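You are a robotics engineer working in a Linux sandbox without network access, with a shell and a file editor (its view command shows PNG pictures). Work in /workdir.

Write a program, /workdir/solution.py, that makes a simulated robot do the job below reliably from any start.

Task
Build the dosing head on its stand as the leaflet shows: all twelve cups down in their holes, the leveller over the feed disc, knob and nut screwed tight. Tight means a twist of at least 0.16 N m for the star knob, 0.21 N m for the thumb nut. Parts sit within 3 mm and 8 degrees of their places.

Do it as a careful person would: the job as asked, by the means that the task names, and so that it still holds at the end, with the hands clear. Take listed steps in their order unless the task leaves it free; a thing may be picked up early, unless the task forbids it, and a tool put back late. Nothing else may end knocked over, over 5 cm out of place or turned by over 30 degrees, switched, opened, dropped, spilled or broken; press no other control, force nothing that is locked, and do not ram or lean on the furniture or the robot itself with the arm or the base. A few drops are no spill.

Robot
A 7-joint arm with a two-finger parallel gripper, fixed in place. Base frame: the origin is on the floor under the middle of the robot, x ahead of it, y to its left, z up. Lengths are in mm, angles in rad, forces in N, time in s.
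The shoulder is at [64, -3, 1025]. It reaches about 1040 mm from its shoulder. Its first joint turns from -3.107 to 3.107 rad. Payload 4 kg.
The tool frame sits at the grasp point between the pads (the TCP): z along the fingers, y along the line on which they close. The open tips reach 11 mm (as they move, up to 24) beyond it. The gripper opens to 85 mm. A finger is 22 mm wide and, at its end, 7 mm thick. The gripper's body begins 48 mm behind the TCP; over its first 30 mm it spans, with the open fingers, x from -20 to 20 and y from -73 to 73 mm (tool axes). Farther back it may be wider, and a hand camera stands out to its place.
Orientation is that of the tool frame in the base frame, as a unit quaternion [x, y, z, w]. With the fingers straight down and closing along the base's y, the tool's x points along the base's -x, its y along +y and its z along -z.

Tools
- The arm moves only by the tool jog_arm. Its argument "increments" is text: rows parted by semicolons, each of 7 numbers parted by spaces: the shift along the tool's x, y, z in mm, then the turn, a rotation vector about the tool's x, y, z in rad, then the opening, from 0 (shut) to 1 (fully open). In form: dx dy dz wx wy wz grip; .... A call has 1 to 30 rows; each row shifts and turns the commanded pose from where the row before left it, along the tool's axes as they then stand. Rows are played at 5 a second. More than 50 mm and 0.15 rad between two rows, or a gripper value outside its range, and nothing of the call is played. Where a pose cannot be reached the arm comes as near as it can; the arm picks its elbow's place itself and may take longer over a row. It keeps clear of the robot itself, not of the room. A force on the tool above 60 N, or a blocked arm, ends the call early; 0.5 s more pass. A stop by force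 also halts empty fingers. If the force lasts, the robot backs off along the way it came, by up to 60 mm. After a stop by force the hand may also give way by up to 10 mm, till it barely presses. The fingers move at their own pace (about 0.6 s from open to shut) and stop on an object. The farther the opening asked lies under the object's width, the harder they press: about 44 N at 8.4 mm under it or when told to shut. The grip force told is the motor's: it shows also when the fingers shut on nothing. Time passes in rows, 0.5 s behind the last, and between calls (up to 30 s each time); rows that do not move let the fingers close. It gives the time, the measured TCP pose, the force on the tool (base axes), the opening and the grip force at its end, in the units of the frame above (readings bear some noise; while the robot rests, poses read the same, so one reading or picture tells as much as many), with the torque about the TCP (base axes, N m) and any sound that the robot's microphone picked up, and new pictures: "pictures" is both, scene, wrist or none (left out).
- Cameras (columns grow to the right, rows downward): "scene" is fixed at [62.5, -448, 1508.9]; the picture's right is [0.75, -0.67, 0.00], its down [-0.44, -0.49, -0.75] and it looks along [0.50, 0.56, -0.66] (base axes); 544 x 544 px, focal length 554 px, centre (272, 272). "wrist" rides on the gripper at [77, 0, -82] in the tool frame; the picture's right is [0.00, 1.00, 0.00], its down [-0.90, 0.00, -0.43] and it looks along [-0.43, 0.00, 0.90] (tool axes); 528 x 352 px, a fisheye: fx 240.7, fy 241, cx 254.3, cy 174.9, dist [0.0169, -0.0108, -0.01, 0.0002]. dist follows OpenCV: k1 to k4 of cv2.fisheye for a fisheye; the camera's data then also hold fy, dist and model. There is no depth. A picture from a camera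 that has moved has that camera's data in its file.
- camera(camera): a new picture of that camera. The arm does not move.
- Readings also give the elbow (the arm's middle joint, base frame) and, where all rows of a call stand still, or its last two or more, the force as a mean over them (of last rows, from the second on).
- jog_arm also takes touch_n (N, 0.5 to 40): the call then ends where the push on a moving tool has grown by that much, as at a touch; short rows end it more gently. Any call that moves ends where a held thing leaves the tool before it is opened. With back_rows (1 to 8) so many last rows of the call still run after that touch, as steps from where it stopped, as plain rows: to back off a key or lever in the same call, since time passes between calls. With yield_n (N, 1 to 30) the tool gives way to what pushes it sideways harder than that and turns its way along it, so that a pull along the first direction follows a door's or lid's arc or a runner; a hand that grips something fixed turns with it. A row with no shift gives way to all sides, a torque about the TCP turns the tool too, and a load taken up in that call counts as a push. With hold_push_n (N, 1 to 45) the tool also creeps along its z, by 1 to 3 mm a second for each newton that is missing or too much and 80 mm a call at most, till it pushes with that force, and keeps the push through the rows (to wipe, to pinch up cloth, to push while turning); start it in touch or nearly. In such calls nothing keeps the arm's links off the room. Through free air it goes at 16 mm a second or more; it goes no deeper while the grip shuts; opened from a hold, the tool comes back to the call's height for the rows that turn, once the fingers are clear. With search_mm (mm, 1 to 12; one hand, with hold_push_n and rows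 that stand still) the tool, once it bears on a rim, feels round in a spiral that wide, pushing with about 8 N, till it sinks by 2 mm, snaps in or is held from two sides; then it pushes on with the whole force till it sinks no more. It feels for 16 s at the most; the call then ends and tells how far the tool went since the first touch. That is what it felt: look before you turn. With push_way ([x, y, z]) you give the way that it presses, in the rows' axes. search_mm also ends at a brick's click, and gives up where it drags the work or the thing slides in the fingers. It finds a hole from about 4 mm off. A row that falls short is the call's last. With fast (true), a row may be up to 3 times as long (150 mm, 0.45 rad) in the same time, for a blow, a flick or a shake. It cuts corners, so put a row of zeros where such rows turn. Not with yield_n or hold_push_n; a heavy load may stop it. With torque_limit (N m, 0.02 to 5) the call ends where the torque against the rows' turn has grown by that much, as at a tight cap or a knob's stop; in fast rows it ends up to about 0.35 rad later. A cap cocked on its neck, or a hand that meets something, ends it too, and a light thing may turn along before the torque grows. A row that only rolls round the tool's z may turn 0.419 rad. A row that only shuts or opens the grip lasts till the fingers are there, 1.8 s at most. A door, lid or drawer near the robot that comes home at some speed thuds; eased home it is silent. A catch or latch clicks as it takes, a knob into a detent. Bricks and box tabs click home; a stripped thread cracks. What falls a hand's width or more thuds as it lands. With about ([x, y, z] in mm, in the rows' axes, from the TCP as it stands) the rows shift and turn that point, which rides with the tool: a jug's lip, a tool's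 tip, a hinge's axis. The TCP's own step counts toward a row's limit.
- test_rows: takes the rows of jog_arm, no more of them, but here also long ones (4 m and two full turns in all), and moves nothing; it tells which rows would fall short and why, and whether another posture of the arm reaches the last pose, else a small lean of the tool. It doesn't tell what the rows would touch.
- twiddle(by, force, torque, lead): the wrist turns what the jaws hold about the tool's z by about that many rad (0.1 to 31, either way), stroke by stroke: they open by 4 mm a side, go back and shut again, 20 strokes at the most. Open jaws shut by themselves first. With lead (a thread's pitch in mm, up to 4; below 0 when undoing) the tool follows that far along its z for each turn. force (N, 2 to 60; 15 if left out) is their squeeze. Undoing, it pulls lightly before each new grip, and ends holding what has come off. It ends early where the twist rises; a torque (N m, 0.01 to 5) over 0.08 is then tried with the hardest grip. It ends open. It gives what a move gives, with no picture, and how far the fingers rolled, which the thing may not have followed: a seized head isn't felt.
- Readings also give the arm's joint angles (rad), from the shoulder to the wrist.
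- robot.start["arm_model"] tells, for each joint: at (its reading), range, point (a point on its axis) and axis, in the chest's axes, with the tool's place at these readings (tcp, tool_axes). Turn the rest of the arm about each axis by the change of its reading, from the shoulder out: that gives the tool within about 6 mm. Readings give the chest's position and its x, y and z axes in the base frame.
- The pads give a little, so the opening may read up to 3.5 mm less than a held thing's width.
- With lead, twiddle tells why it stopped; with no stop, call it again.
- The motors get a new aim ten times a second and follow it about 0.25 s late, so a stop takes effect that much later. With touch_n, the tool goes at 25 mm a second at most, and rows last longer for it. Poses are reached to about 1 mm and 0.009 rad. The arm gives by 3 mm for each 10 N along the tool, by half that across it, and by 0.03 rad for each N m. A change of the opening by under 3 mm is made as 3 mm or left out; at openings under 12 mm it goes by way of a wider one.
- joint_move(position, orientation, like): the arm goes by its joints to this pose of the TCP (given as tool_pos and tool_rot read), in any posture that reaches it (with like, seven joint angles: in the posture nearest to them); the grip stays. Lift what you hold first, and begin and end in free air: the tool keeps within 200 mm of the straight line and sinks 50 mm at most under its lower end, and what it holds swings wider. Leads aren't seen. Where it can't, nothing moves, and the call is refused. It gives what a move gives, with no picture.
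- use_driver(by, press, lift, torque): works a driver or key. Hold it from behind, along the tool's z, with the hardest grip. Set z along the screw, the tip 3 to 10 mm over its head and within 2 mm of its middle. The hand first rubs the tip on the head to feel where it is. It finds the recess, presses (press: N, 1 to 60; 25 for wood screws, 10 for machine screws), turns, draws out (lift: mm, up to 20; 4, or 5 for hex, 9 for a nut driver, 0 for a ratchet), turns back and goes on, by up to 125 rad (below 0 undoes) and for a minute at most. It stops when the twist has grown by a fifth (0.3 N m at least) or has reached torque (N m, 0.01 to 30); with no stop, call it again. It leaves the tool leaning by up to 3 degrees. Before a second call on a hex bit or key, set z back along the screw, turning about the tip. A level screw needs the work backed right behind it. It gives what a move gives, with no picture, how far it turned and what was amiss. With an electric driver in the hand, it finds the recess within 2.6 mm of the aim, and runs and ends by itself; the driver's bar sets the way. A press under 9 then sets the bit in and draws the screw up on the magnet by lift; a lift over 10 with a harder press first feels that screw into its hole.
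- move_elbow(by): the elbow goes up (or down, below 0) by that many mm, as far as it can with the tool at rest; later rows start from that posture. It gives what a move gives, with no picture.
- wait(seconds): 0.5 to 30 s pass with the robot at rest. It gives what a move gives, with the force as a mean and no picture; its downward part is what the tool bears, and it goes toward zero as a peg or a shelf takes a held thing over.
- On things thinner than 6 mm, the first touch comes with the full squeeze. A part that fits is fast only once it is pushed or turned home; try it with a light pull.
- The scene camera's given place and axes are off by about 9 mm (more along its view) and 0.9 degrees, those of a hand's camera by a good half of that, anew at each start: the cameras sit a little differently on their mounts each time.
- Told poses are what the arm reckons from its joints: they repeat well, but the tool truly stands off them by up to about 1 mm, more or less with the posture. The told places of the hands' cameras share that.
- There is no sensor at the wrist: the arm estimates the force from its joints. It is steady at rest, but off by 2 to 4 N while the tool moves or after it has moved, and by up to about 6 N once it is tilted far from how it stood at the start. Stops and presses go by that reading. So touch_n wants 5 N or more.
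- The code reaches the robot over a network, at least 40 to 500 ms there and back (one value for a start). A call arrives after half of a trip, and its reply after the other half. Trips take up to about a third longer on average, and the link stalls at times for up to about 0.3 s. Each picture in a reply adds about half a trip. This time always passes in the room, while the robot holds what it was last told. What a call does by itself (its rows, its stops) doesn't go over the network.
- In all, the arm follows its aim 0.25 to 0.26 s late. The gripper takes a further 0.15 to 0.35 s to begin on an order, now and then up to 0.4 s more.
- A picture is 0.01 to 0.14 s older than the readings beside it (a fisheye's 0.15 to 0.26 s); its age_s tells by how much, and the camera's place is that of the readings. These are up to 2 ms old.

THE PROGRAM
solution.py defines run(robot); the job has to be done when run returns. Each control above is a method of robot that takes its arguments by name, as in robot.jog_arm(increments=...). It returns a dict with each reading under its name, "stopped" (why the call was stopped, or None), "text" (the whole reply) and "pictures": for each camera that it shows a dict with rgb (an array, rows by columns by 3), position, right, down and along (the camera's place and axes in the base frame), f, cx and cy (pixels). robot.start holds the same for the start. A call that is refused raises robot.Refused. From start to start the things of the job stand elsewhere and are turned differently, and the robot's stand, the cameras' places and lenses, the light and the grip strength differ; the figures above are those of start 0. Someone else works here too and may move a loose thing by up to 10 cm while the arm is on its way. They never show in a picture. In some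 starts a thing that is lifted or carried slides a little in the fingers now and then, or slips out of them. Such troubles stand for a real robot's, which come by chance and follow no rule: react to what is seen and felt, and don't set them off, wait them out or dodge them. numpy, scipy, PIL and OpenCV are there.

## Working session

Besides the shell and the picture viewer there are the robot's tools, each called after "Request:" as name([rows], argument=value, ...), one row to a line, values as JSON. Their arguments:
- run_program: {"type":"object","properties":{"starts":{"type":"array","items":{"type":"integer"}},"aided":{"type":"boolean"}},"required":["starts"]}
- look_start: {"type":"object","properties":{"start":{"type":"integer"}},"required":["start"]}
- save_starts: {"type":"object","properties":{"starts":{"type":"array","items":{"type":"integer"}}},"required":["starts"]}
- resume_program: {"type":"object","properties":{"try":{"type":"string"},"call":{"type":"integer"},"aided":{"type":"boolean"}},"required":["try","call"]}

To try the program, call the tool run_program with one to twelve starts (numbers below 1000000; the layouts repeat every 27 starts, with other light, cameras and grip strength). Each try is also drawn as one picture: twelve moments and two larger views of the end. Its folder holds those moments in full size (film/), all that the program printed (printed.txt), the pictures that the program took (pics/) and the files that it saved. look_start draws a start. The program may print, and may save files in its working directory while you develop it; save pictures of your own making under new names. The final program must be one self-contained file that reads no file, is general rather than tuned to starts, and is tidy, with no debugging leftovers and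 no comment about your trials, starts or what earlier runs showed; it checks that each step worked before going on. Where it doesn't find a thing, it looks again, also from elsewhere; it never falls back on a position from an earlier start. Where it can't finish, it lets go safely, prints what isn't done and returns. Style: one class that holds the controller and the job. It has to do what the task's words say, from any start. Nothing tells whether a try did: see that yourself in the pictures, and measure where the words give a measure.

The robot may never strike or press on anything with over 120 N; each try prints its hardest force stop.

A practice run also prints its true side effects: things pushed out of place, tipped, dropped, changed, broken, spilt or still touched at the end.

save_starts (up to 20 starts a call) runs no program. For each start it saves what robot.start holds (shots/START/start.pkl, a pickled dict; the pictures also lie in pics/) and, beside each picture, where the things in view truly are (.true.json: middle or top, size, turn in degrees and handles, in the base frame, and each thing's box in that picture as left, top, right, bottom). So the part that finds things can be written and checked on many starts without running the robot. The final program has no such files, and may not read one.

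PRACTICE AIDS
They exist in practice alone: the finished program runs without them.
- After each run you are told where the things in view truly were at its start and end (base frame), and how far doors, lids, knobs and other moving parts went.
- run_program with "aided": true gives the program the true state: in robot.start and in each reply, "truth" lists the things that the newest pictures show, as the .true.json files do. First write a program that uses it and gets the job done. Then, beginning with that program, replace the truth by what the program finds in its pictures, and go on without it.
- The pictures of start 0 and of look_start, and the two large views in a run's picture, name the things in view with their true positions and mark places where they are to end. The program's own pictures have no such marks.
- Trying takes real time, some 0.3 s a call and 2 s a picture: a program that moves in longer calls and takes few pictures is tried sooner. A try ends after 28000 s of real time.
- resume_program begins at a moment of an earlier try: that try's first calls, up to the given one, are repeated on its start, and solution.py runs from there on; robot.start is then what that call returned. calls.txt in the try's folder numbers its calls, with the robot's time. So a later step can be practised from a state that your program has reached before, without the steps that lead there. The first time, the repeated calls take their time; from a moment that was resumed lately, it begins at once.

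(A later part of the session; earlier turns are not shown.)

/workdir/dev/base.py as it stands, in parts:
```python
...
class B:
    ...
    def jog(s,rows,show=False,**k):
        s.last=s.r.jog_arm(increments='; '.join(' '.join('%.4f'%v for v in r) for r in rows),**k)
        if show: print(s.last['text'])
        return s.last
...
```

View /workdir/v/a.png

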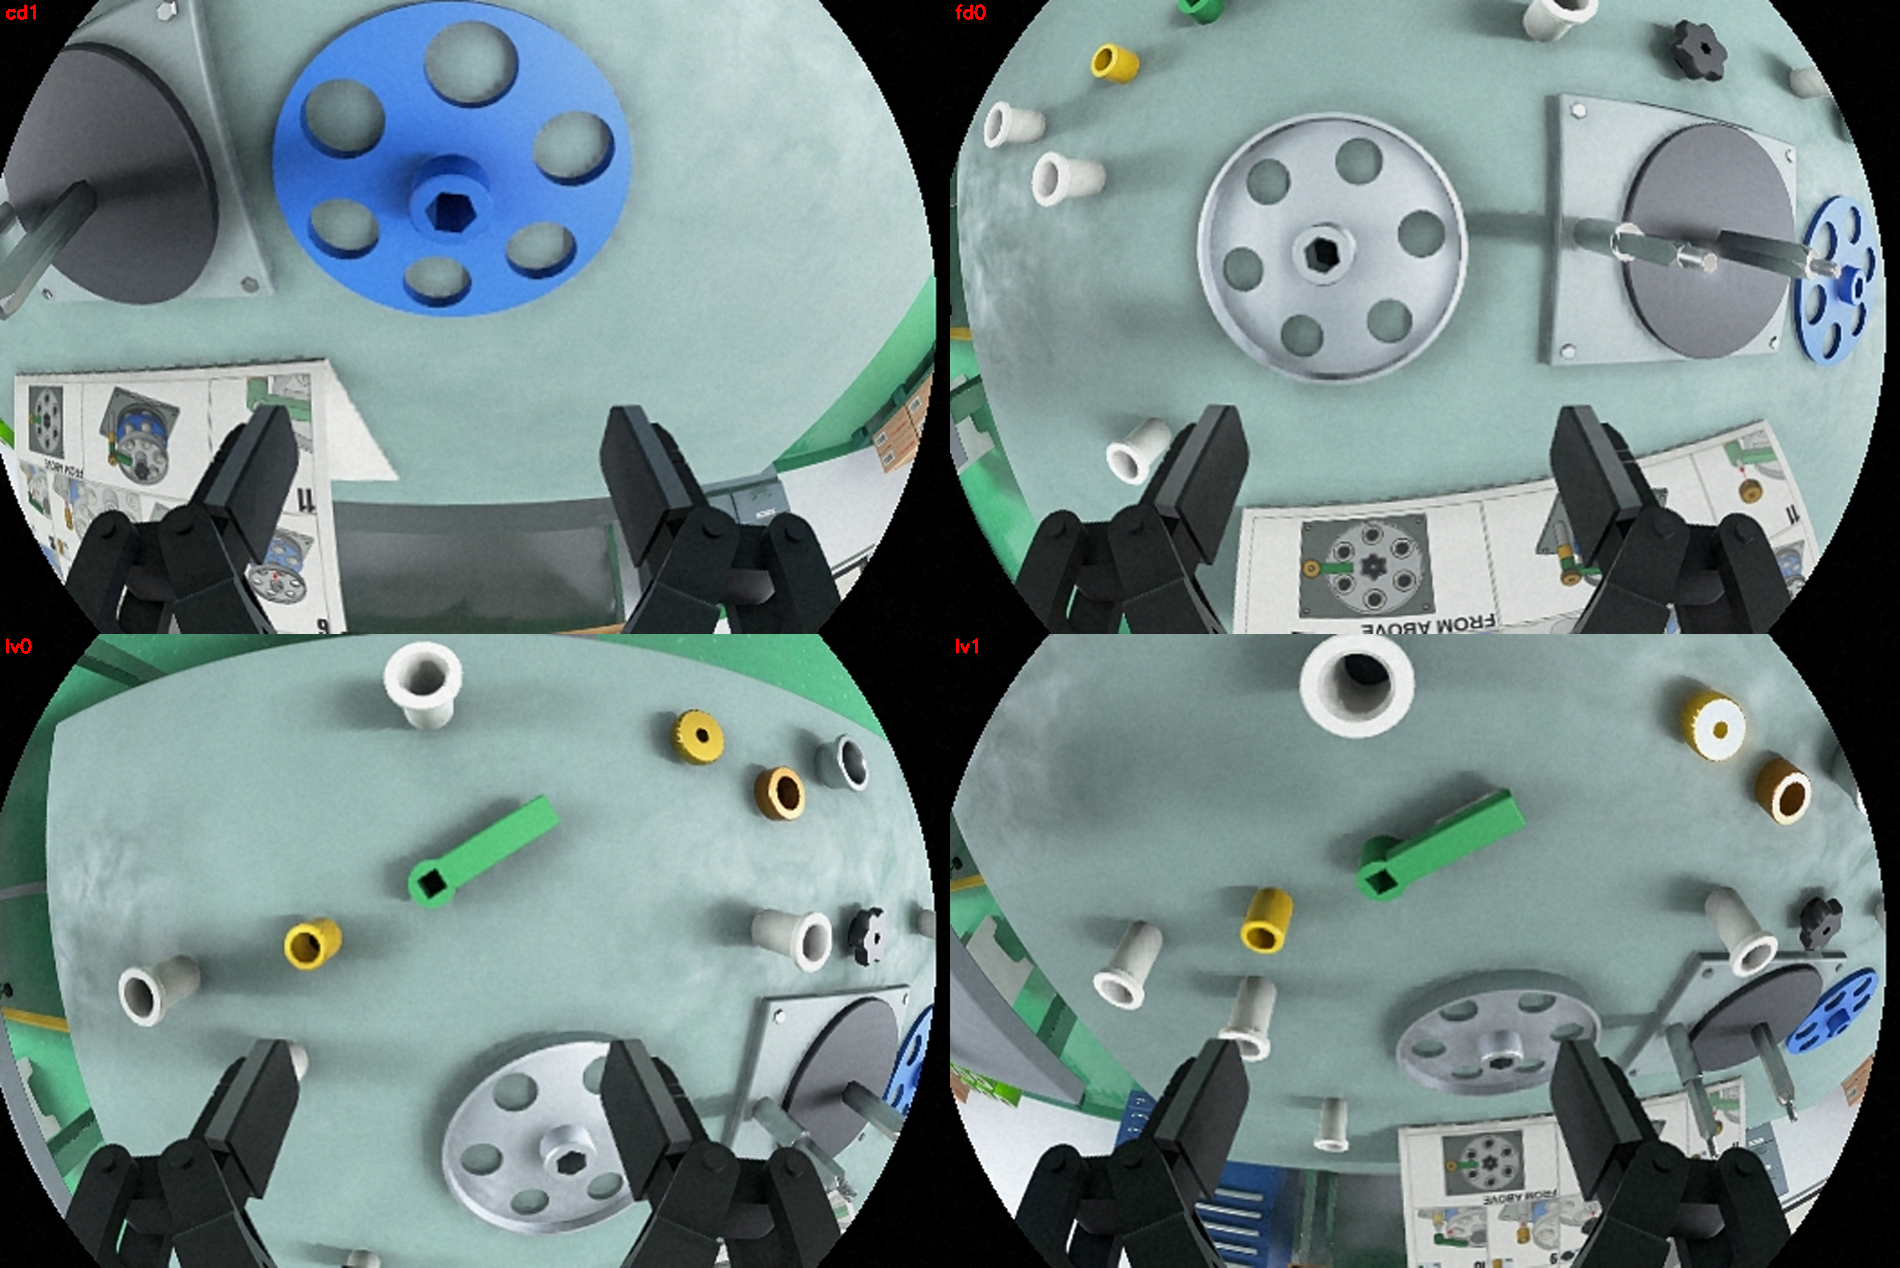

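View /workdir/v/b.png

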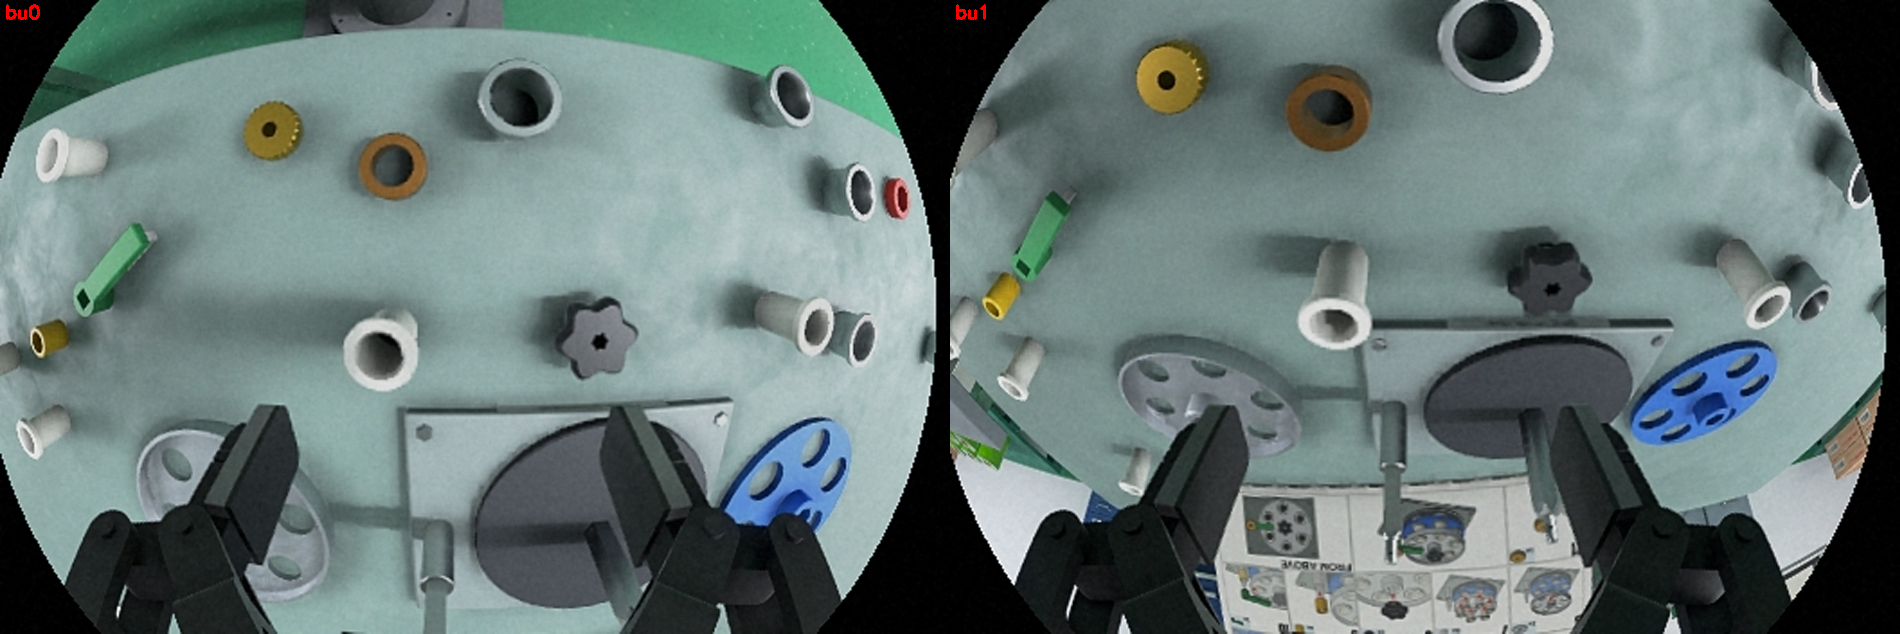

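View /workdir/v/c.png

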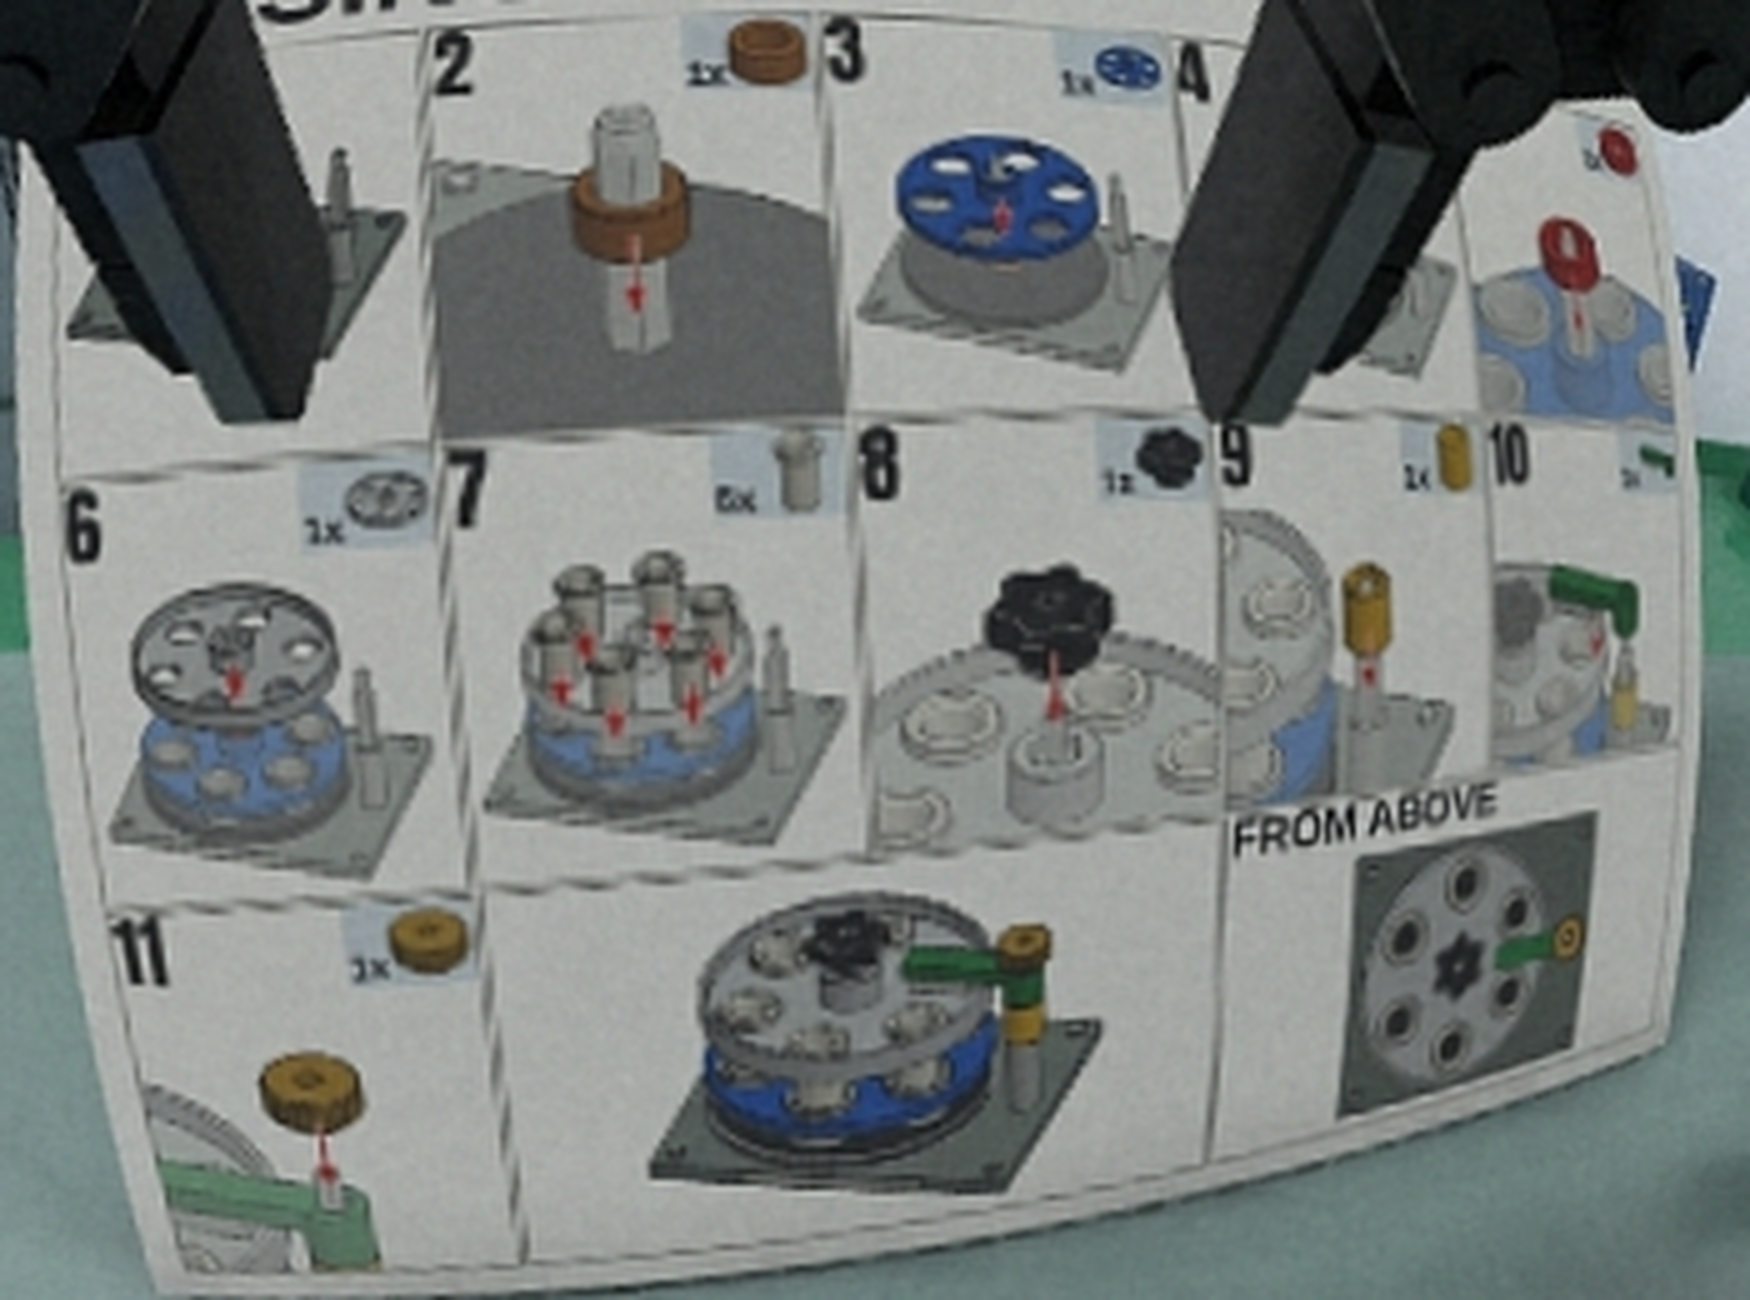

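```bash
cd /workdir; cat >> dev/base.py <<'EOF'
def ori(psi,th):
    c,s,ct,st=np.cos(psi),np.sin(psi),np.cos(th),np.sin(th)
    return np.array([[ct*c,s,st*c],[ct*s,-c,st*s],[st,0,-ct]])
class B2(B):
    def __init__(s,robot):
        super().__init__(robot)
        R=s.R; j=s.last['joint angles']
        az=np.arctan2(s.p[1],s.p[0]-60)
        psi=np.arctan2(R[0,1],-R[1,1]); ref=az+j[6]
        s.psi=ref+(psi-ref+np.pi)%(2*np.pi)-np.pi; s.th=np.arctan2(R[2,0],-R[2,2])
    def to(s,p,psi=None,th=None,g=None,step=45,hold=0,v=True,**k):
        if g is not None: s.g=g
        psi=s.psi if psi is None else psi; th=s.th if th is None else th
        p=np.array(p,float); p0,R0=s.p,s.R
        n=int(max(1,np.ceil(np.linalg.norm(p-p0)/step),np.ceil(np.hypot(psi-s.psi,th-s.th)/0.13)))
        rows=[];pc,Rc=p0,R0
        for i in range(1,n+1):
            pn=p0+(p-p0)*i/n; Rn=ori(s.psi+(psi-s.psi)*i/n,s.th+(th-s.th)*i/n)
            rows.append([*(Rc.T@(pn-pc)),*Rot.from_matrix(Rc.T@Rn).as_rotvec(),s.g]); pc,Rc=pn,Rn
        rows+=[[0]*6+[s.g]]*hold
        while len(rows)>30:
            s.jog(rows[:30]); rows=rows[30:]
        s.jog(rows,**k); s.psi,s.th=psi,th
        if v: print('to',np.round(p,1),'err',np.round(s.p-p,1),'rot',np.round(Rot.from_matrix(s.R@Rc.T).as_rotvec(),3),'F',s.last['ft_force'],'w',s.last['grip_width'],s.last['stopped'],'t',s.last['clock'])
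        return s.last
    def view(s,name,cam,psi,th):
        R=ori(psi,th); s.to(np.array(cam)-R@np.array([76.2,.6,-79.5]),psi,th,hold=2,v=False,pictures='wrist')
        pickle.dump(s.last,open(name+'.pkl','wb'))
        print(name,np.round(s.last['pictures']['wrist']['position']-cam,1),s.last['joint angles'],s.last['stopped'])
EOF
cat > dev/e2.py <<'EOF'
def run(robot):
    t0=time.time()
    b=B2(robot)
    b.to([500,200,1050],0.3,0.0)
    # servo test
    for i in range(3): b.jog([[0]*6+[1]]); print('zero',b.p,b.last['tool_rot'],b.last['ft_force'])
    for i in range(4): b.to([500,200,1050])
    for i in range(4): b.jog([[0.3,0,0,0,0,0,1]]); print('0.3',b.p,b.last['tool_rot'])
    for i in range(3): b.to([540,200,1000],hold=2)
    k=0
    S=np.array([655,205,0.])
    for psi,th,off,h in [(0.3,0.44,0,1060),(0.3,0.44,0,990),(0.3,0.0,70,1020),(1.8,0.0,70,1020),(2.7,0.0,70,1020),(1.0,0.3,60,1000),(-0.5,0.3,60,1000),(-1.2,0.0,70,1020),(-2.1,0.0,70,1020),(0.3,0.6,-60,1000),(0.3,0.44,100,960)]:
        b.view(f's{k:02d}',S+[off*np.cos(psi),off*np.sin(psi),h],psi,th); k+=1
    k=0
    for c,psi,th in [((686,387,930),0.5,0.44),((686,387,880),0.5,0.6),((740,420,900),0.5,0.3),((640,400,900),1.2,0.5),((620,330,1000),0.2,0.5),((676,-32,1000),0,0.44),((676,-32,890),0,0.6),((740,-32,900),0,0.3),((630,-70,900),-0.7,0.5),
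       ((530,-130,900),-0.3,0.44),((500,-90,880),-0.3,0.6),((560,-60,880),0.5,0.2),((560,-200,900),-0.9,0.2),((450,50,880),0.1,0.44),((500,130,890),0.4,0.44),((540,190,890),0.4,0.44),((520,60,890),-0.5,0.1),((460,400,890),0.8,0.44),((480,470,880),0.8,0.3),((540,350,900),0.5,0.3)]:
        b.view(f'p{k:02d}',np.array(c,float),psi,th); k+=1
    # gripper in front of the scene camera
    sc=robot.start['pictures']['scene']
    P=sc['position']+sc['along']*560+np.array([0,0,-90]); print(P)
    b.to([450,0,1050],0,0)
    az=np.arctan2(sc['along'][1],sc['along'][0])
    k=0
    for psi,g in [(az-np.pi/2,1),(az-np.pi/2,0.45),(az,0.45),(az,1),(az+np.pi/2,0.45),(az-np.pi,0.45)]:
        b.to(P,psi,0,g=g,hold=4,pictures='both'); pickle.dump(b.last,open(f'g{k}.pkl','wb')); k+=1
    print('real',time.time()-t0)
EOF
cat dev/base.py dev/e2.py > solution.py
```

```text
(no output)
```

Request:
run_program(starts=[0], aided=true)

```text
start 0: the program crashed; ended at 78 s after 41 calls; force stops 0; side effects: none; picture: runs/005_start0/film.png
truly, at the start (base frame, mm): thrust bush middle [459.0, 93.0, 748.0], turned 13.0 degrees; cup disc middle [686.0, 387.0, 753.0], turned 22.0 degrees; wide cup middle [429.0, 151.0, 754.0], turned 83.0 degrees; wide cup middle [448.0, 378.0, 754.0], turned -81.0 degrees; wide cup middle [545.0, 397.0, 754.0], turned -6.0 degrees; wide cup middle [401.0, 312.0, 754.0], turned 8.0 degrees; wide cup middle [563.0, 585.0, 754.0], turned 171.0 degrees; wide cup middle [521.0, 662.0, 754.0], turned 146.0 degrees; dose spacer middle [439.0, 466.0, 746.0], turned -22.0 degrees; feed disc middle [676.0, -32.0, 752.0], turned -110.0 degrees; narrow cup middle [530.0, 317.0, 763.0], turned -65.0 degrees; narrow cup middle [541.0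, 91.0, 763.0], turned -105.0 degrees; narrow cup middle [570.0, -261.0, 763.0], turned -167.0 degrees; narrow cup middle [619.0, -196.0, 763.0], turned -84.0 degrees; narrow cup middle [800.0, -170.0, 763.0], turned 66.0 degrees; narrow cup middle [430.0, -112.0, 763.0], turned 152.0 degrees
truly, at the end (base frame, mm): thrust bush middle [459.0, 93.0, 748.0], turned 13.0 degrees; cup disc middle [686.0, 387.0, 753.0], turned 22.0 degrees; wide cup middle [429.0, 151.0, 754.0], turned 83.0 degrees; wide cup middle [401.0, 312.0, 754.0], turned 8.0 degrees; dose spacer middle [439.0, 466.0, 746.0], turned -22.0 degrees; feed disc middle [676.0, -32.0, 752.0], turned -110.0 degrees; narrow cup middle [530.0, 317.0, 763.0], turned -65.0 degrees; narrow cup middle [541.0, 91.0, 763.0], turned -105.0 degrees; narrow cup middle [570.0, -261.0, 763.0], turned -167.0 degrees; narrow cup middle [619.0, -196.0, 763.0], turned -84.0 degrees; narrow cup middle [800.0, -170.0, 763.0], turned 66.0 degrees; narrow cup middle [430.0, -112.0, 763.0], turned 152.0 degrees; post sleeve middle [548.0, -169.0, 753.0], turned 44.0 degrees; leaf leveller middle [505.0, -86.0, 750.0], turned -57.0 degrees; star knob middle [542.0, 193.0, 751.0], turned -51.0 degrees; thumb nut middle [437.0, 30.0, 748.0], turned 172.0 degrees
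3, 0.857, -0.679, 1.548, -2.121] None
s09 [ 0.4 -0.2  0.5] [0.393, 0.468, 0.059, 2.039, -0.058, 0.037, 0.01] None
s10 [ 0.1 -0.3  0.4] [0.372, 0.808, 0.066, 1.37, -0.059, 0.527, 0.005] None
p00 [ 0.3  0.  -0.4] [0.595, 0.866, 0.051, 1.363, -0.024, 0.473, -0.052] None
p01 [-0.1  0.   0.4] [0.613, 0.951, 0.07, 1.497, -0.019, 0.098, -0.07] None
p02 [-0.5 -0.1  0. ] [0.579, 1.075, 0.042, 0.916, -0.026, 0.846, -0.051] None
p03 [-0.3  0.   1.2] [0.183, 0.981, -0.464, 1.382, 0.059, 0.469, 0.77] None
p04 [ 0.8  0.  -0.1] [0.922, 0.646, 0.428, 1.651, -0.129, 0.435, -0.328] None
p05 [ 0.7 -0.3  0.8] [0.016, 0.539, 0.129, 1.766, -0.251, 0.408, 0.291] None
p06 [-0.3  0.2  0.2] [-0.182, 0.791, -0.154, 1.937, -0.274, -0.185, 0.391] None
p07 [-0.6 -0.8  0.3] [-0.012, 0.822, 0.089, 1.497, -0.176, 0.529, 0.204] None
p08 [-0.3  0.9  0.2] [0.52, 0.808, 0.63, 1.909, -0.389, 0.185, -0.464] None
p09 [ 0.2 -0.4  0.2] [-0.232, 0.579, 0.035, 2.269, 0.019, -0.145, -0.063] None
p10 [ 0.1  0.1 -0.1] [-0.084, 0.719, 0.066, 2.485, -0.089, -0.653, -0.093] None
p11 [ 0.3 -1.  -0.2] [-0.675, 0.733, -0.56, 1.95, 0.539, 0.449, 0.288] None
p12 [-0.5  0.9  0.9] [-0.19, 0.634, 0.079, 1.871, 0.157, 0.478, -0.784] None
p13 [ 11.2 -19.    1.1] [0.059, 0.592, -0.073, 2.529, -0.201, -0.401, 0.113] None
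Traceback (most recent call last):
  File "solution.py", line 85, in run
    b.view(f'p{k:02d}',np.array(c,float),psi,th); k+=1
    ~~~~~~^^^^^^^^^^^^^^^^^^^^^^^^^^^^^^^^^^^^^^
  File "solution.py", line 66, in view
    R=ori(psi,th); s.to(np.array(cam)-R@np.array([76.2,.6,-79.5]),psi,th,hold=2,v=False,pictures='wrist')
                   ~~~~^^^^^^^^^^^^^^^^^^^^^^^^^^^^^^^^^^^^^^^^^^^^^^^^^^^^^^^^^^^^^^^^^^^^^^^^^^^^^^^^^^
  File "solution.py", line 62, in to
    s.jog(rows,**k); s.psi,s.th=psi,th
    ~~~~~^^^^^^^^^^
  File "solution.py", line 15, in jog
    s.last=s.r.jog_arm(increments='; '.join(' '.join('%.4f'%v for v in r) for r in rows),**k)
           ~~~~~~~~~~~^^^^^^^^^^^^^^^^^^^^^^^^^^^^^^^^^^^^^^^^^^^^^^^^^^^^^^^^^^^^^^^^^^^^^^^
Refused: row 1 steps farther than a row can; nothing moved
```

```bash
cd /workdir; R=$(ls -d runs/* | tail -1); echo $R; head -32 $R/printed.txt
```

```text
runs/005_start0
to [ 500.  200. 1050.] err [ 0.4 -0.1  0.9] rot [ 0.    -0.002 -0.003] F [-0.3, 1.8, -0.2] w 85.1 None t 5.0
zero [ 500.2  200.1 1050.8] [0.989, 0.15, 0.001, 0.0] [-0.5, 1.7, -0.2]
zero [ 500.1  200.1 1051. ] [0.989, 0.15, 0.001, 0.0] [-0.6, 1.7, -0.2]
zero [ 500.2  200.1 1050.9] [0.989, 0.15, 0.001, 0.0] [-0.5, 1.7, -0.2]
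to [ 500.  200. 1050.] err [ 0.3  0.2 -0.1] rot [ 0.    -0.002  0.001] F [-0.9, 1.0, -0.6] w 85.1 None t 8.1
to [ 500.  200. 1050.] err [-0.4 -0.7 -0.3] rot [ 0.    -0.002  0.001] F [-0.9, 1.1, 0.0] w 85.1 None t 8.8
to [ 500.  200. 1050.] err [ 0.1  0.1 -0.3] rot [ 0.     0.012 -0.001] F [0.0, -0.4, 1.1] w 85.1 None t 9.6
to [ 500.  200. 1050.] err [-0.3  0.6  0.6] rot [ 0.    -0.002  0.001] F [1.1, -1.2, 0.1] w 85.1 None t 10.3
0.3 [ 500.   200.1 1050.3] [0.989, 0.15, 0.001, 0.0]
0.3 [ 500.4  200.6 1050.2] [0.989, 0.15, 0.0, 0.0]
0.3 [ 500.5  200.6 1050.3] [0.989, 0.15, 0.0, 0.0]
0.3 [ 500.5  200.6 1050.3] [0.989, 0.15, 0.001, 0.0]
to [ 540.  200. 1000.] err [ 0.8  0.1 -0.4] rot [0.    0.    0.001] F [0.5, -2.1, 0.0] w 85.1 None t 14.8
to [ 540.  200. 1000.] err [0.7 0.  0.7] rot [ 0.    -0.002  0.001] F [-0.1, -2.0, -0.8] w 85.1 None t 16.0
to [ 540.  200. 1000.] err [-0.6 -0.2 -0.6] rot [0.    0.    0.001] F [0.0, -2.6, -0.1] w 85.1 None t 17.1
s00 [ 0.3 -0.4  0.4] [0.709, 0.511, 0.552, 1.649, -0.454, 0.646, 0.33] None
s01 [-0.2 -0.2  0.1] [0.623, 0.599, 0.424, 1.745, -0.546, 0.443, 0.431] None
s02 [1.  0.  0.4] [0.454, 0.848, 0.309, 0.909, -0.232, 1.412, 0.089] None
s03 [-0.4 -0.2  0.4] [0.305, 0.852, -0.033, 0.885, 0.021, 1.4, 1.471] None
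s04 [-0.  -0.3  0.1] [0.239, 0.887, -0.225, 0.838, 0.175, 1.433, 2.293] None
s05 [0.6 0.7 0.8] [0.255, 0.744, 0.023, 1.274, -0.276, 0.925, 0.899] None
s06 [ 0.1  0.3 -0.2] [0.773, 0.834, 0.688, 1.251, -0.326, 0.984, -0.667] None
s07 [-0.3 -0.8  0.3] [0.609, 0.916, 0.738, 0.894, -0.567, 1.492, -1.255] None
s08 [-0.3  0.2 -0.8] [0.634, 0.963, 0.873, 0.857, -0.679, 1.548, -2.121] None
s09 [ 0.4 -0.2  0.5] [0.393, 0.468, 0.059, 2.039, -0.058, 0.037, 0.01] None
s10 [ 0.1 -0.3  0.4] [0.372, 0.808, 0.066, 1.37, -0.059, 0.527, 0.005] None
p00 [ 0.3  0.  -0.4] [0.595, 0.866, 0.051, 1.363, -0.024, 0.473, -0.052] None
p01 [-0.1  0.   0.4] [0.613, 0.951, 0.07, 1.497, -0.019, 0.098, -0.07] None
p02 [-0.5 -0.1  0. ] [0.579, 1.075, 0.042, 0.916, -0.026, 0.846, -0.051] None
p03 [-0.3  0.   1.2] [0.183, 0.981, -0.464, 1.382, 0.059, 0.469, 0.77] None
p04 [ 0.8  0.  -0.1] [0.922, 0.646, 0.428, 1.651, -0.129, 0.435, -0.328] None
p05 [ 0.7 -0.3  0.8] [0.016, 0.539, 0.129, 1.766, -0.251, 0.408, 0.291] None
```

```bash
cd /workdir; python3 - <<'EOF'
s=open('dev/base.py').read()
s=s.replace("""        n=int(max(1,np.ceil(np.linalg.norm(p-p0)/step),np.ceil(np.hypot(psi-s.psi,th-s.th)/0.13)))""","""        a=np.arctan2(R0[0,1],-R0[1,1]); s.psi+=(a-s.psi+np.pi)%(2*np.pi)-np.pi; s.th=np.arctan2(R0[2,0],-R0[2,2])
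        n=int(max(1,np.ceil(np.linalg.norm(p-p0)/step),np.ceil(np.hypot(psi-s.psi,th-s.th)/0.125)))""")
s=s.replace("""            rows.append([*(Rc.T@(pn-pc)),*Rot.from_matrix(Rc.T@Rn).as_rotvec(),s.g]); pc,Rc=pn,Rn
""","""            w=Rot.from_matrix(Rc.T@Rn).as_rotvec()
            if np.linalg.norm(w)>0.145: w*=0.145/np.linalg.norm(w)
            rows.append([*(Rc.T@(pn-pc)),*w,s.g]); pc,Rc=pn,Rc@Rot.from_rotvec(w).as_matrix()
""")
open('dev/base.py','w').write(s)
EOF
cat > dev/e2.py <<'EOF'
def run(robot):
    t0=time.time()
    b=B2(robot)
    b.to([550,200,1000],0.3,0.0)
    rng=np.random.default_rng(0)
    p0=b.p;R=b.R;c=np.zeros(3)
    for amp,n in [(0.3,8),(1,8),(10,8)]:
      for i in range(n):
        d=rng.uniform(-amp,amp,3); c+=d; pp=b.p
        b.jog([[*d,0,0,0,1]]); print(amp,'cum',np.round(R.T@(b.p-p0)-c,1),'step',np.round(R.T@(b.p-pp)-d,1),np.round(d,1),b.last['tool_rot'],b.last['joint angles'])
    k=14
    for c,psi,th in [((520,130,890),0.4,0.3),((540,190,890),0.4,0.44),((520,60,890),-0.5,0.1),((470,40,900),0,0.1),((460,400,890),0.8,0.44),((480,470,880),0.8,0.3),((540,350,900),0.5,0.3)]:
        b.view(f'p{k:02d}',np.array(c,float),psi,th); k+=1
    sc=robot.start['pictures']['scene']
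    P=sc['position']+sc['along']*560+np.array([0,0,-90]); print(P)
    b.to([450,0,1050],0,0)
    az=np.arctan2(sc['along'][1],sc['along'][0])
    k=0
    for psi,g in [(az-np.pi/2,1),(az-np.pi/2,0.45),(az,0.45),(az,1),(az+np.pi/2,0.45),(az-np.pi,0.45)]:
        b.to(P,psi,0,g=g,hold=4,pictures='both'); pickle.dump(b.last,open(f'g{k}.pkl','wb')); k+=1
    # tool square to the scene camera's view
    al,ri,dn=sc['along'],sc['right'],sc['down']
    for x,g in [(ri,0.45),(al,0.45),(al,1),(al,0.0)]:
        z=dn; R=np.array([x,np.cross(z,x),z]).T
        try:
            b.last=robot.joint_move(position=list(map(float,sc['position']+al*520+dn*90)),orientation=list(map(float,Rot.from_matrix(R).as_quat())))
            b.g=g; b.jog([[0]*6+[g]]*4,pictures='both'); pickle.dump(b.last,open(f'g{k}.pkl','wb')); k+=1; print(b.last['text'])
        except robot.Refused as e: print(e)
    print('real',time.time()-t0)
EOF
cat dev/base.py dev/e2.py > solution.py
```

```text
(no output)
```

Request:
run_program(starts=[0], aided=true)

```text
start 0: the program ran to its end; ended at 83 s after 48 calls; force stops 0; side effects: none; picture: runs/006_start0/film.png
truly, at the start (base frame, mm): thrust bush middle [459.0, 93.0, 748.0], turned 13.0 degrees; cup disc middle [686.0, 387.0, 753.0], turned 22.0 degrees; wide cup middle [429.0, 151.0, 754.0], turned 83.0 degrees; wide cup middle [448.0, 378.0, 754.0], turned -81.0 degrees; wide cup middle [545.0, 397.0, 754.0], turned -6.0 degrees; wide cup middle [401.0, 312.0, 754.0], turned 8.0 degrees; wide cup middle [563.0, 585.0, 754.0], turned 171.0 degrees; wide cup middle [521.0, 662.0, 754.0], turned 146.0 degrees; dose spacer middle [439.0, 466.0, 746.0], turned -22.0 degrees; feed disc middle [676.0, -32.0, 752.0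], turned -110.0 degrees; narrow cup middle [530.0, 317.0, 763.0], turned -65.0 degrees; narrow cup middle [541.0, 91.0, 763.0], turned -105.0 degrees; narrow cup middle [570.0, -261.0, 763.0], turned -167.0 degrees; narrow cup middle [619.0, -196.0, 763.0], turned -84.0 degrees; narrow cup middle [800.0, -170.0, 763.0], turned 66.0 degrees; narrow cup middle [430.0, -112.0, 763.0], turned 152.0 degrees
truly, at the end (base frame, mm): thrust bush middle [459.0, 93.0, 748.0], turned 13.0 degrees; cup disc middle [686.0, 387.0, 753.0], turned 22.0 degrees; wide cup middle [429.0, 151.0, 754.0], turned 83.0 degrees; wide cup middle [448.0, 378.0, 754.0], turned -81.0 degrees; wide cup middle [545.0, 397.0, 754.0], turned -6.0 degrees; wide cup middle [401.0, 312.0, 754.0], turned 8.0 degrees; wide cup middle [563.0, 585.0, 754.0], turned 171.0 degrees; wide cup middle [521.0, 662.0, 754.0], turned 146.0 degrees; dose spacer middle [439.0, 466.0, 746.0], turned -22.0 degrees; feed disc middle [676.0, -32.0, 752.0], turned -110.0 degrees; narrow cup middle [532.0, 314.0, 763.0], turned -64.0 degrees; narrow cup middle [541.0, 91.0, 763.0], turned -105.0 degrees; narrow cup middle [570.0, -261.0, 763.0], turned -167.0 degrees; narrow cup middle [619.0, -196.0, 763.0], turned -84.0 degrees; narrow cup middle [800.0, -170.0, 763.0], turned 66.0 degrees; narrow cup middle [430.0, -112.0, 763.0], turned 152.0 degrees
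 0.5  0.8 -1. ] rot [0.001 0.002 0.004] F [0.7, -0.4, -0.4] w 85.1 None t 43.5
to [ 341.9 -134.2 1048.7] err [ 0.6 -0.5  0.8] rot [-0.    -0.     0.004] F [0.9, 0.4, 0.6] w 38.9 None t 45.2
to [ 341.9 -134.2 1048.7] err [-0.6  0.3 -0.6] rot [-0.001 -0.003 -0.009] F [0.7, 1.2, 0.5] w 38.9 None t 49.2
to [ 341.9 -134.2 1048.7] err [ 0.3 -0.2 -0.2] rot [0.005 0.002 0.002] F [0.6, 1.5, 0.8] w 85.1 None t 51.1
to [ 341.9 -134.2 1048.7] err [-0.1 -0.4 -0.3] rot [-0.004 -0.     0.002] F [1.0, 0.6, 1.4] w 38.9 None t 55.2
to [ 341.9 -134.2 1048.7] err [-0.1 -0.2  0. ] rot [-0.002 -0.001 -0.005] F [1.3, 0.0, 0.9] w 38.9 None t 64.8
clock: 70.2
tool_pos: [282.3, -200.9, 1097.8]
tool_rot: [0.874, -0.333, -0.125, 0.33]
ft_force: [-0.2, -0.3, -0.3]
mean force: [-0.18, -0.22, -0.32]
torque: [0.09, -0.3, -0.07]
grip_width: 38.9
grasp_force: 0.0
joint angles: [0.37, 0.168, 0.6, 1.784, 0.529, 1.593, -0.578]
elbow: [130.9, 20.9, 1438.9]
joints allow a turn about the tool's z of: [4.538, -3.665]
chest position: [-0.1, -0.0, 1024.8]
chest axes: [[1.0, 0.0, 0.0], [0.0, 1.0, 0.0], [0.0, 0.0, 1.0]]
clock: 76.7
tool_pos: [282.5, -201.2, 1097.3]
tool_rot: [0.855, 0.381, -0.321, 0.145]
ft_force: [0.2, -1.1, -1.3]
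mean force: [0.17, -1.05, -1.29]
torque: [0.04, 0.12, -0.03]
grip_width: 38.9
grasp_force: 0.1
joint angles: [-0.037, 0.159, 0.12, 1.772, 0.572, 1.639, 0.911]
elbow: [127.0, -7.9, 1439.8]
joints allow a turn about the tool's z of: [4.014, -2.094]
chest position: [-0.1, -0.0, 1024.8]
chest axes: [[1.0, 0.0, 0.0], [0.0, 1.0, 0.0], [0.0, 0.0, 1.0]]
clock: 79.9
tool_pos: [282.5, -201.2, 1097.3]
tool_rot: [0.855, 0.381, -0.321, 0.145]
ft_force: [0.1, -1.0, -1.3]
mean force: [0.17, -1.03, -1.28]
torque: [0.05, 0.08, 0.0]
grip_width: 85.1
grasp_force: 0.2
joint angles: [-0.037, 0.159, 0.12, 1.772, 0.572, 1.639, 0.911]
elbow: [127.0, -7.9, 1439.8]
joints allow a turn about the tool's z of: [4.014, -2.094]
chest position: [-0.1, -0.0, 1024.8]
chest axes: [[1.0, 0.0, 0.0], [0.0, 1.0, 0.0], [0.0, 0.0, 1.0]]
clock: 83.0
tool_pos: [282.5, -201.2, 1097.3]
tool_rot: [0.855, 0.381, -0.321, 0.145]
ft_force: [0.2, -1.0, -1.2]
mean force: [0.16, -1.05, -1.28]
torque: [0.04, 0.12, -0.03]
grip_width: 0.0
grasp_force: 34.9
joint angles: [-0.037, 0.159, 0.12, 1.772, 0.572, 1.639, 0.911]
elbow: [127.0, -7.9, 1439.8]
joints allow a turn about the tool's z of: [4.014, -2.094]
chest position: [-0.1, -0.0, 1024.8]
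chest axes: [[1.0, 0.0, 0.0], [0.0, 1.0, 0.0], [0.0, 0.0, 1.0]]
real 48.92635726928711
```

```bash
cd /workdir; R=$(ls -d runs/* | tail -1); echo $R; head -32 $R/printed.txt | cut -c1-170
```

```text
runs/006_start0
to [ 550.  200. 1000.] err [-0.1 -0.2 -1.1] rot [-0.001  0.006 -0.001] F [0.9, 2.0, 1.4] w 85.1 None t 5.2
0.3 cum [-0.1  0.1 -0.7] step [-0.1  0.1 -0.7] [ 0.1 -0.1 -0.3] [0.989, 0.15, -0.002, -0.001] [0.73, 0.606, 0.634, 1.257, -0.351, 1.391, 0.182]
0.3 cum [ 0.2 -0.1 -0.9] step [ 0.3 -0.2 -0.1] [-0.3  0.2  0.2] [0.989, 0.15, -0.002, -0.001] [0.73, 0.606, 0.634, 1.257, -0.351, 1.391, 0.182]
0.3 cum [ 0.1 -0.2 -0.9] step [-0.1 -0.1 -0. ] [0.1 0.1 0. ] [0.989, 0.15, -0.002, -0.001] [0.73, 0.606, 0.634, 1.257, -0.351, 1.391, 0.182]
0.3 cum [-0.1 -0.4 -0.6] step [-0.3 -0.2  0.3] [ 0.3  0.2 -0.3] [0.989, 0.15, -0.002, -0.001] [0.73, 0.606, 0.634, 1.257, -0.351, 1.391, 0.182]
0.3 cum [-0.3 -0.1 -0.7] step [-0.2  0.3 -0.1] [ 0.2 -0.3  0.1] [0.989, 0.15, -0.002, -0.001] [0.73, 0.606, 0.634, 1.257, -0.351, 1.391, 0.182]
0.3 cum [-0.1 -0.3 -0.8] step [ 0.2 -0.2 -0. ] [-0.2  0.2  0. ] [0.989, 0.15, -0.002, -0.001] [0.73, 0.606, 0.634, 1.257, -0.351, 1.391, 0.182]
0.3 cum [-0.  -0.3 -0.5] step [0.1 0.  0.3] [-0.1 -0.  -0.3] [0.989, 0.15, -0.002, -0.001] [0.73, 0.606, 0.634, 1.257, -0.351, 1.391, 0.182]
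0.3 cum [ 0.2 -0.4 -0.6] step [ 0.2 -0.1 -0.1] [-0.2  0.1  0.1] [0.989, 0.15, -0.002, -0.001] [0.73, 0.606, 0.634, 1.257, -0.351, 1.391, 0.182]
1 cum [ 0.3 -0.1 -0.6] step [0.1 0.2 0. ] [ 0.2 -0.2  1. ] [0.989, 0.15, -0.002, -0.001] [0.73, 0.606, 0.634, 1.258, -0.351, 1.389, 0.183]
1 cum [-0.4  0.4 -0.8] step [-0.7  0.5 -0.2] [1.  0.4 0.3] [0.989, 0.15, -0.002, -0.001] [0.728, 0.607, 0.634, 1.257, -0.351, 1.389, 0.183]
1 cum [-0.2 -0.1 -0.7] step [ 0.3 -0.5  0. ] [ 0.4 -0.2 -0.7] [0.989, 0.15, -0.002, 0.0] [0.726, 0.609, 0.634, 1.251, -0.351, 1.393, 0.182]
1 cum [-0.5 -0.2 -0.8] step [-0.3 -0.1 -0. ] [ 0.4  0.1 -0.4] [0.989, 0.15, -0.002, 0.0] [0.726, 0.609, 0.634, 1.251, -0.351, 1.393, 0.182]
1 cum [ 0.   0.2 -0.3] step [0.5 0.4 0.4] [-0.   0.8  0.9] [0.989, 0.15, -0.002, 0.0] [0.724, 0.611, 0.632, 1.251, -0.353, 1.391, 0.183]
1 cum [ 0.2 -0.1 -0.1] step [ 0.2 -0.3  0.3] [-0.3  0.1 -0.4] [0.989, 0.15, -0.002, 0.0] [0.724, 0.611, 0.632, 1.251, -0.353, 1.391, 0.183]
1 cum [ 0.2  0.3 -1.2] step [-0.   0.4 -1.1] [ 0.2 -0.3 -0.2] [0.989, 0.15, -0.002, 0.0] [0.724, 0.609, 0.632, 1.25, -0.351, 1.395, 0.183]
1 cum [ 0.4  0.2 -0.1] step [ 0.2 -0.1  1. ] [ 0.8 -0.5  0.2] [0.989, 0.15, -0.002, 0.0] [0.724, 0.613, 0.632, 1.248, -0.353, 1.395, 0.183]
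10 cum [-0.3  0.1 -1. ] step [-0.7 -0.1 -0.9] [-8.3  6.7  5.7] [0.989, 0.15, -0.002, 0.0] [0.724, 0.592, 0.632, 1.299, -0.346, 1.361, 0.199]
10 cum [ 0.3 -0.4 -0.3] step [ 0.6 -0.5  0.7] [-5.2  7.5 -8.8] [0.989, 0.15, -0.001, -0.001] [0.717, 0.574, 0.635, 1.304, -0.335, 1.372, 0.206]
10 cum [-0.2  0.6 -0.7] step [-0.5  1.  -0.5] [-3.3 -7.  -1. ] [0.989, 0.15, 0.0, 0.0] [0.735, 0.564, 0.635, 1.314, -0.33, 1.367, 0.19]
10 cum [ 0.3 -0.2 -1. ] step [ 0.5 -0.8 -0.3] [ 5.9 -5.4 -9. ] [0.989, 0.15, 0.0, 0.0] [0.735, 0.574, 0.632, 1.267, -0.332, 1.405, 0.175]
10 cum [-0.8  0.7 -0.7] step [-1.1  0.9  0.3] [-1.9 -6.  -8.2] [0.989, 0.15, 0.0, 0.0] [0.745, 0.564, 0.632, 1.255, -0.326, 1.422, 0.159]
10 cum [-0.5 -0.1 -0.7] step [ 0.2 -0.9 -0. ] [ 1.6 -4.   3.4] [0.989, 0.15, 0.0, 0.0] [0.75, 0.571, 0.628, 1.255, -0.328, 1.415, 0.15]
10 cum [-0.5 -0.  -0.8] step [-0.   0.1 -0.1] [-6.   8.8 -2.7] [0.989, 0.149, 0.0, -0.001] [0.757, 0.557, 0.66, 1.278, -0.335, 1.415, 0.178]
10 cum [-0.5  0.2 -1.4] step [ 0.1  0.2 -0.6] [-7.9  2.6  8.5] [0.989, 0.15, 0.0, -0.001] [0.764, 0.541, 0.658, 1.33, -0.328, 1.379, 0.185]
p14 [-0.2 -0.2 -1. ] [0.255, 0.565, 0.044, 2.21, -0.785, 0.105, 0.949] None
p15 [0.2 0.3 1. ] [0.183, 0.654, -0.251, 2.18, -0.815, -0.182, 0.887] None
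p16 [ 0.7  0.2 -0.1] [0.902, 0.731, 0.923, 2.047, -0.841, 0.696, 0.037] None
p17 [-0.3 -0.4  0.4] [0.682, 0.518, 0.749, 2.283, -0.803, 0.489, 0.698] None
p18 [-1.4  0.4 -1.2] [0.759, 0.688, -0.028, 2.023, -0.935, -0.009, 0.965] None
p19 [-0.1 -0.6  0.7] [1.175, 0.824, 0.518, 1.714, -0.82, 0.499, 0.639] None
p20 [ 0.1 -1.1  0.4] [1.075, 0.757, 0.627, 1.836, -0.88, 0.49, 0.597] None
```

```bash
cd /workdir; cat > dev/cam.py <<'EOF'
import numpy as np, cv2, pickle
from scipy.spatial.transform import Rotation as Rot
class Cam:
    def __init__(s,p,d=None):
        s.rgb=p['rgb']; s.pos=np.array(p['position'],float); R=np.array([p['right'],p['down'],p['along']],float).T
        u,_,v=np.linalg.svd(R); s.R=u@v; s.pos0,s.R0=s.pos.copy(),s.R.copy()
        s.fx=p['f']; s.fy=p.get('fy',p['f']); s.cx,s.cy=p['cx'],p['cy']; s.k=p.get('dist') if p.get('model')=='fisheye' else None
        s.sc=1.0
        if d is not None: s.fix(d)
    def fix(s,d):
        s.pos=s.pos0+s.R0@d[:3]; s.R=s.R0@Rot.from_rotvec(d[3:6]).as_matrix(); s.sc=1+(d[6] if len(d)>6 else 0)
    def proj(s,P):
        q=(np.asarray(P,float)-s.pos)@s.R
        if s.k is None: return np.stack([s.cx+s.fx*q[...,0]/q[...,2],s.cy+s.fy*q[...,1]/q[...,2]],-1)
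        r=np.hypot(q[...,0],q[...,1])+1e-9; t=np.arctan2(r,q[...,2]); t2=t*t; k=s.k
        td=s.sc*t*(1+t2*(k[0]+t2*(k[1]+t2*(k[2]+t2*k[3]))))/r
        return np.stack([s.cx+s.fx*td*q[...,0],s.cy+s.fy*td*q[...,1]],-1)
    def ray(s,uv):
        uv=np.asarray(uv,float); x=(uv[...,0]-s.cx)/s.fx/s.sc; y=(uv[...,1]-s.cy)/s.fy/s.sc
        if s.k is None: d=np.stack([x,y,np.ones_like(x)],-1)
        else:
            td=np.hypot(x,y)+1e-9; t=td.copy(); k=s.k
            for _ in range(12): t2=t*t; t=td/(1+t2*(k[0]+t2*(k[1]+t2*(k[2]+t2*k[3]))))
            d=np.stack([x/td*np.sin(t),y/td*np.sin(t),np.cos(t)],-1)
        d=d@s.R.T; return d/np.linalg.norm(d,axis=-1,keepdims=True)
    def plane(s,o,ex,ey,nx,ny,res):
        a,b=np.meshgrid((np.arange(nx)-(nx-1)/2)*res,(np.arange(ny)-(ny-1)/2)*res)
        uv=s.proj(np.asarray(o)+a[...,None]*np.asarray(ex)+b[...,None]*np.asarray(ey)).astype(np.float32)
        return cv2.remap(s.rgb,uv[...,0],uv[...,1],cv2.INTER_CUBIC)
    def ortho(s,c,half,res):
        n=int(2*half/res)+1; return s.plane(c,[1,0,0],[0,-1,0],n,n,res)
def load(f,cam='wrist',d=None):
    r=pickle.load(open(f,'rb')); c=Cam(r['pictures'][cam],d); c.reply=r; return c
def save(f,rgb): cv2.imwrite(f,np.ascontiguousarray(rgb[:,:,::-1]))
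def grid(ims,cols):
    ims=list(ims)
    while len(ims)%cols: ims.append(ims[0]*0)
    return np.vstack([np.hstack(ims[i:i+cols]) for i in range(0,len(ims),cols)])
EOF
python3 - <<'EOF'
import sys; sys.path.insert(0,'dev')
from cam import *
ims=[]
for k,ax in [(6,0),(7,1),(8,1),(9,1)]:
    c=load(f'runs/006_start0/g{k}.pkl','scene'); r=c.reply; R=Rot.from_quat(r['tool_rot']).as_matrix(); p=np.array(r['tool_pos'])
    res=0.4; nx,ny=(701 if ax==0 else 401),701
    im=c.plane(p-R[:,2]*100,R[:,ax],R[:,2],nx,ny,res); im=(255*(im/255.)**0.6).astype(np.uint8)
    for v in range(-240,41,20):
        y=int((v+100)/res+(ny-1)/2); cv2.line(im,(0,y),(nx,y),(255,255,0) if v==0 else (255,0,0),1) if v%40==0 else None; cv2.putText(im,str(v),(0,y),0,0.4,(255,255,255),1)
    for v in range(-140,141,20):
        x=int(v/res+(nx-1)/2); cv2.line(im,(x,0),(x,ny),(255,255,0) if v==0 else (255,0,0),1) if v%40==0 else None; cv2.putText(im,str(v),(x,ny-5),0,0.4,(255,255,255),1)
    ims.append(im)
save('v/a.png',np.hstack(ims))
EOF
```

```text
(no output)
```

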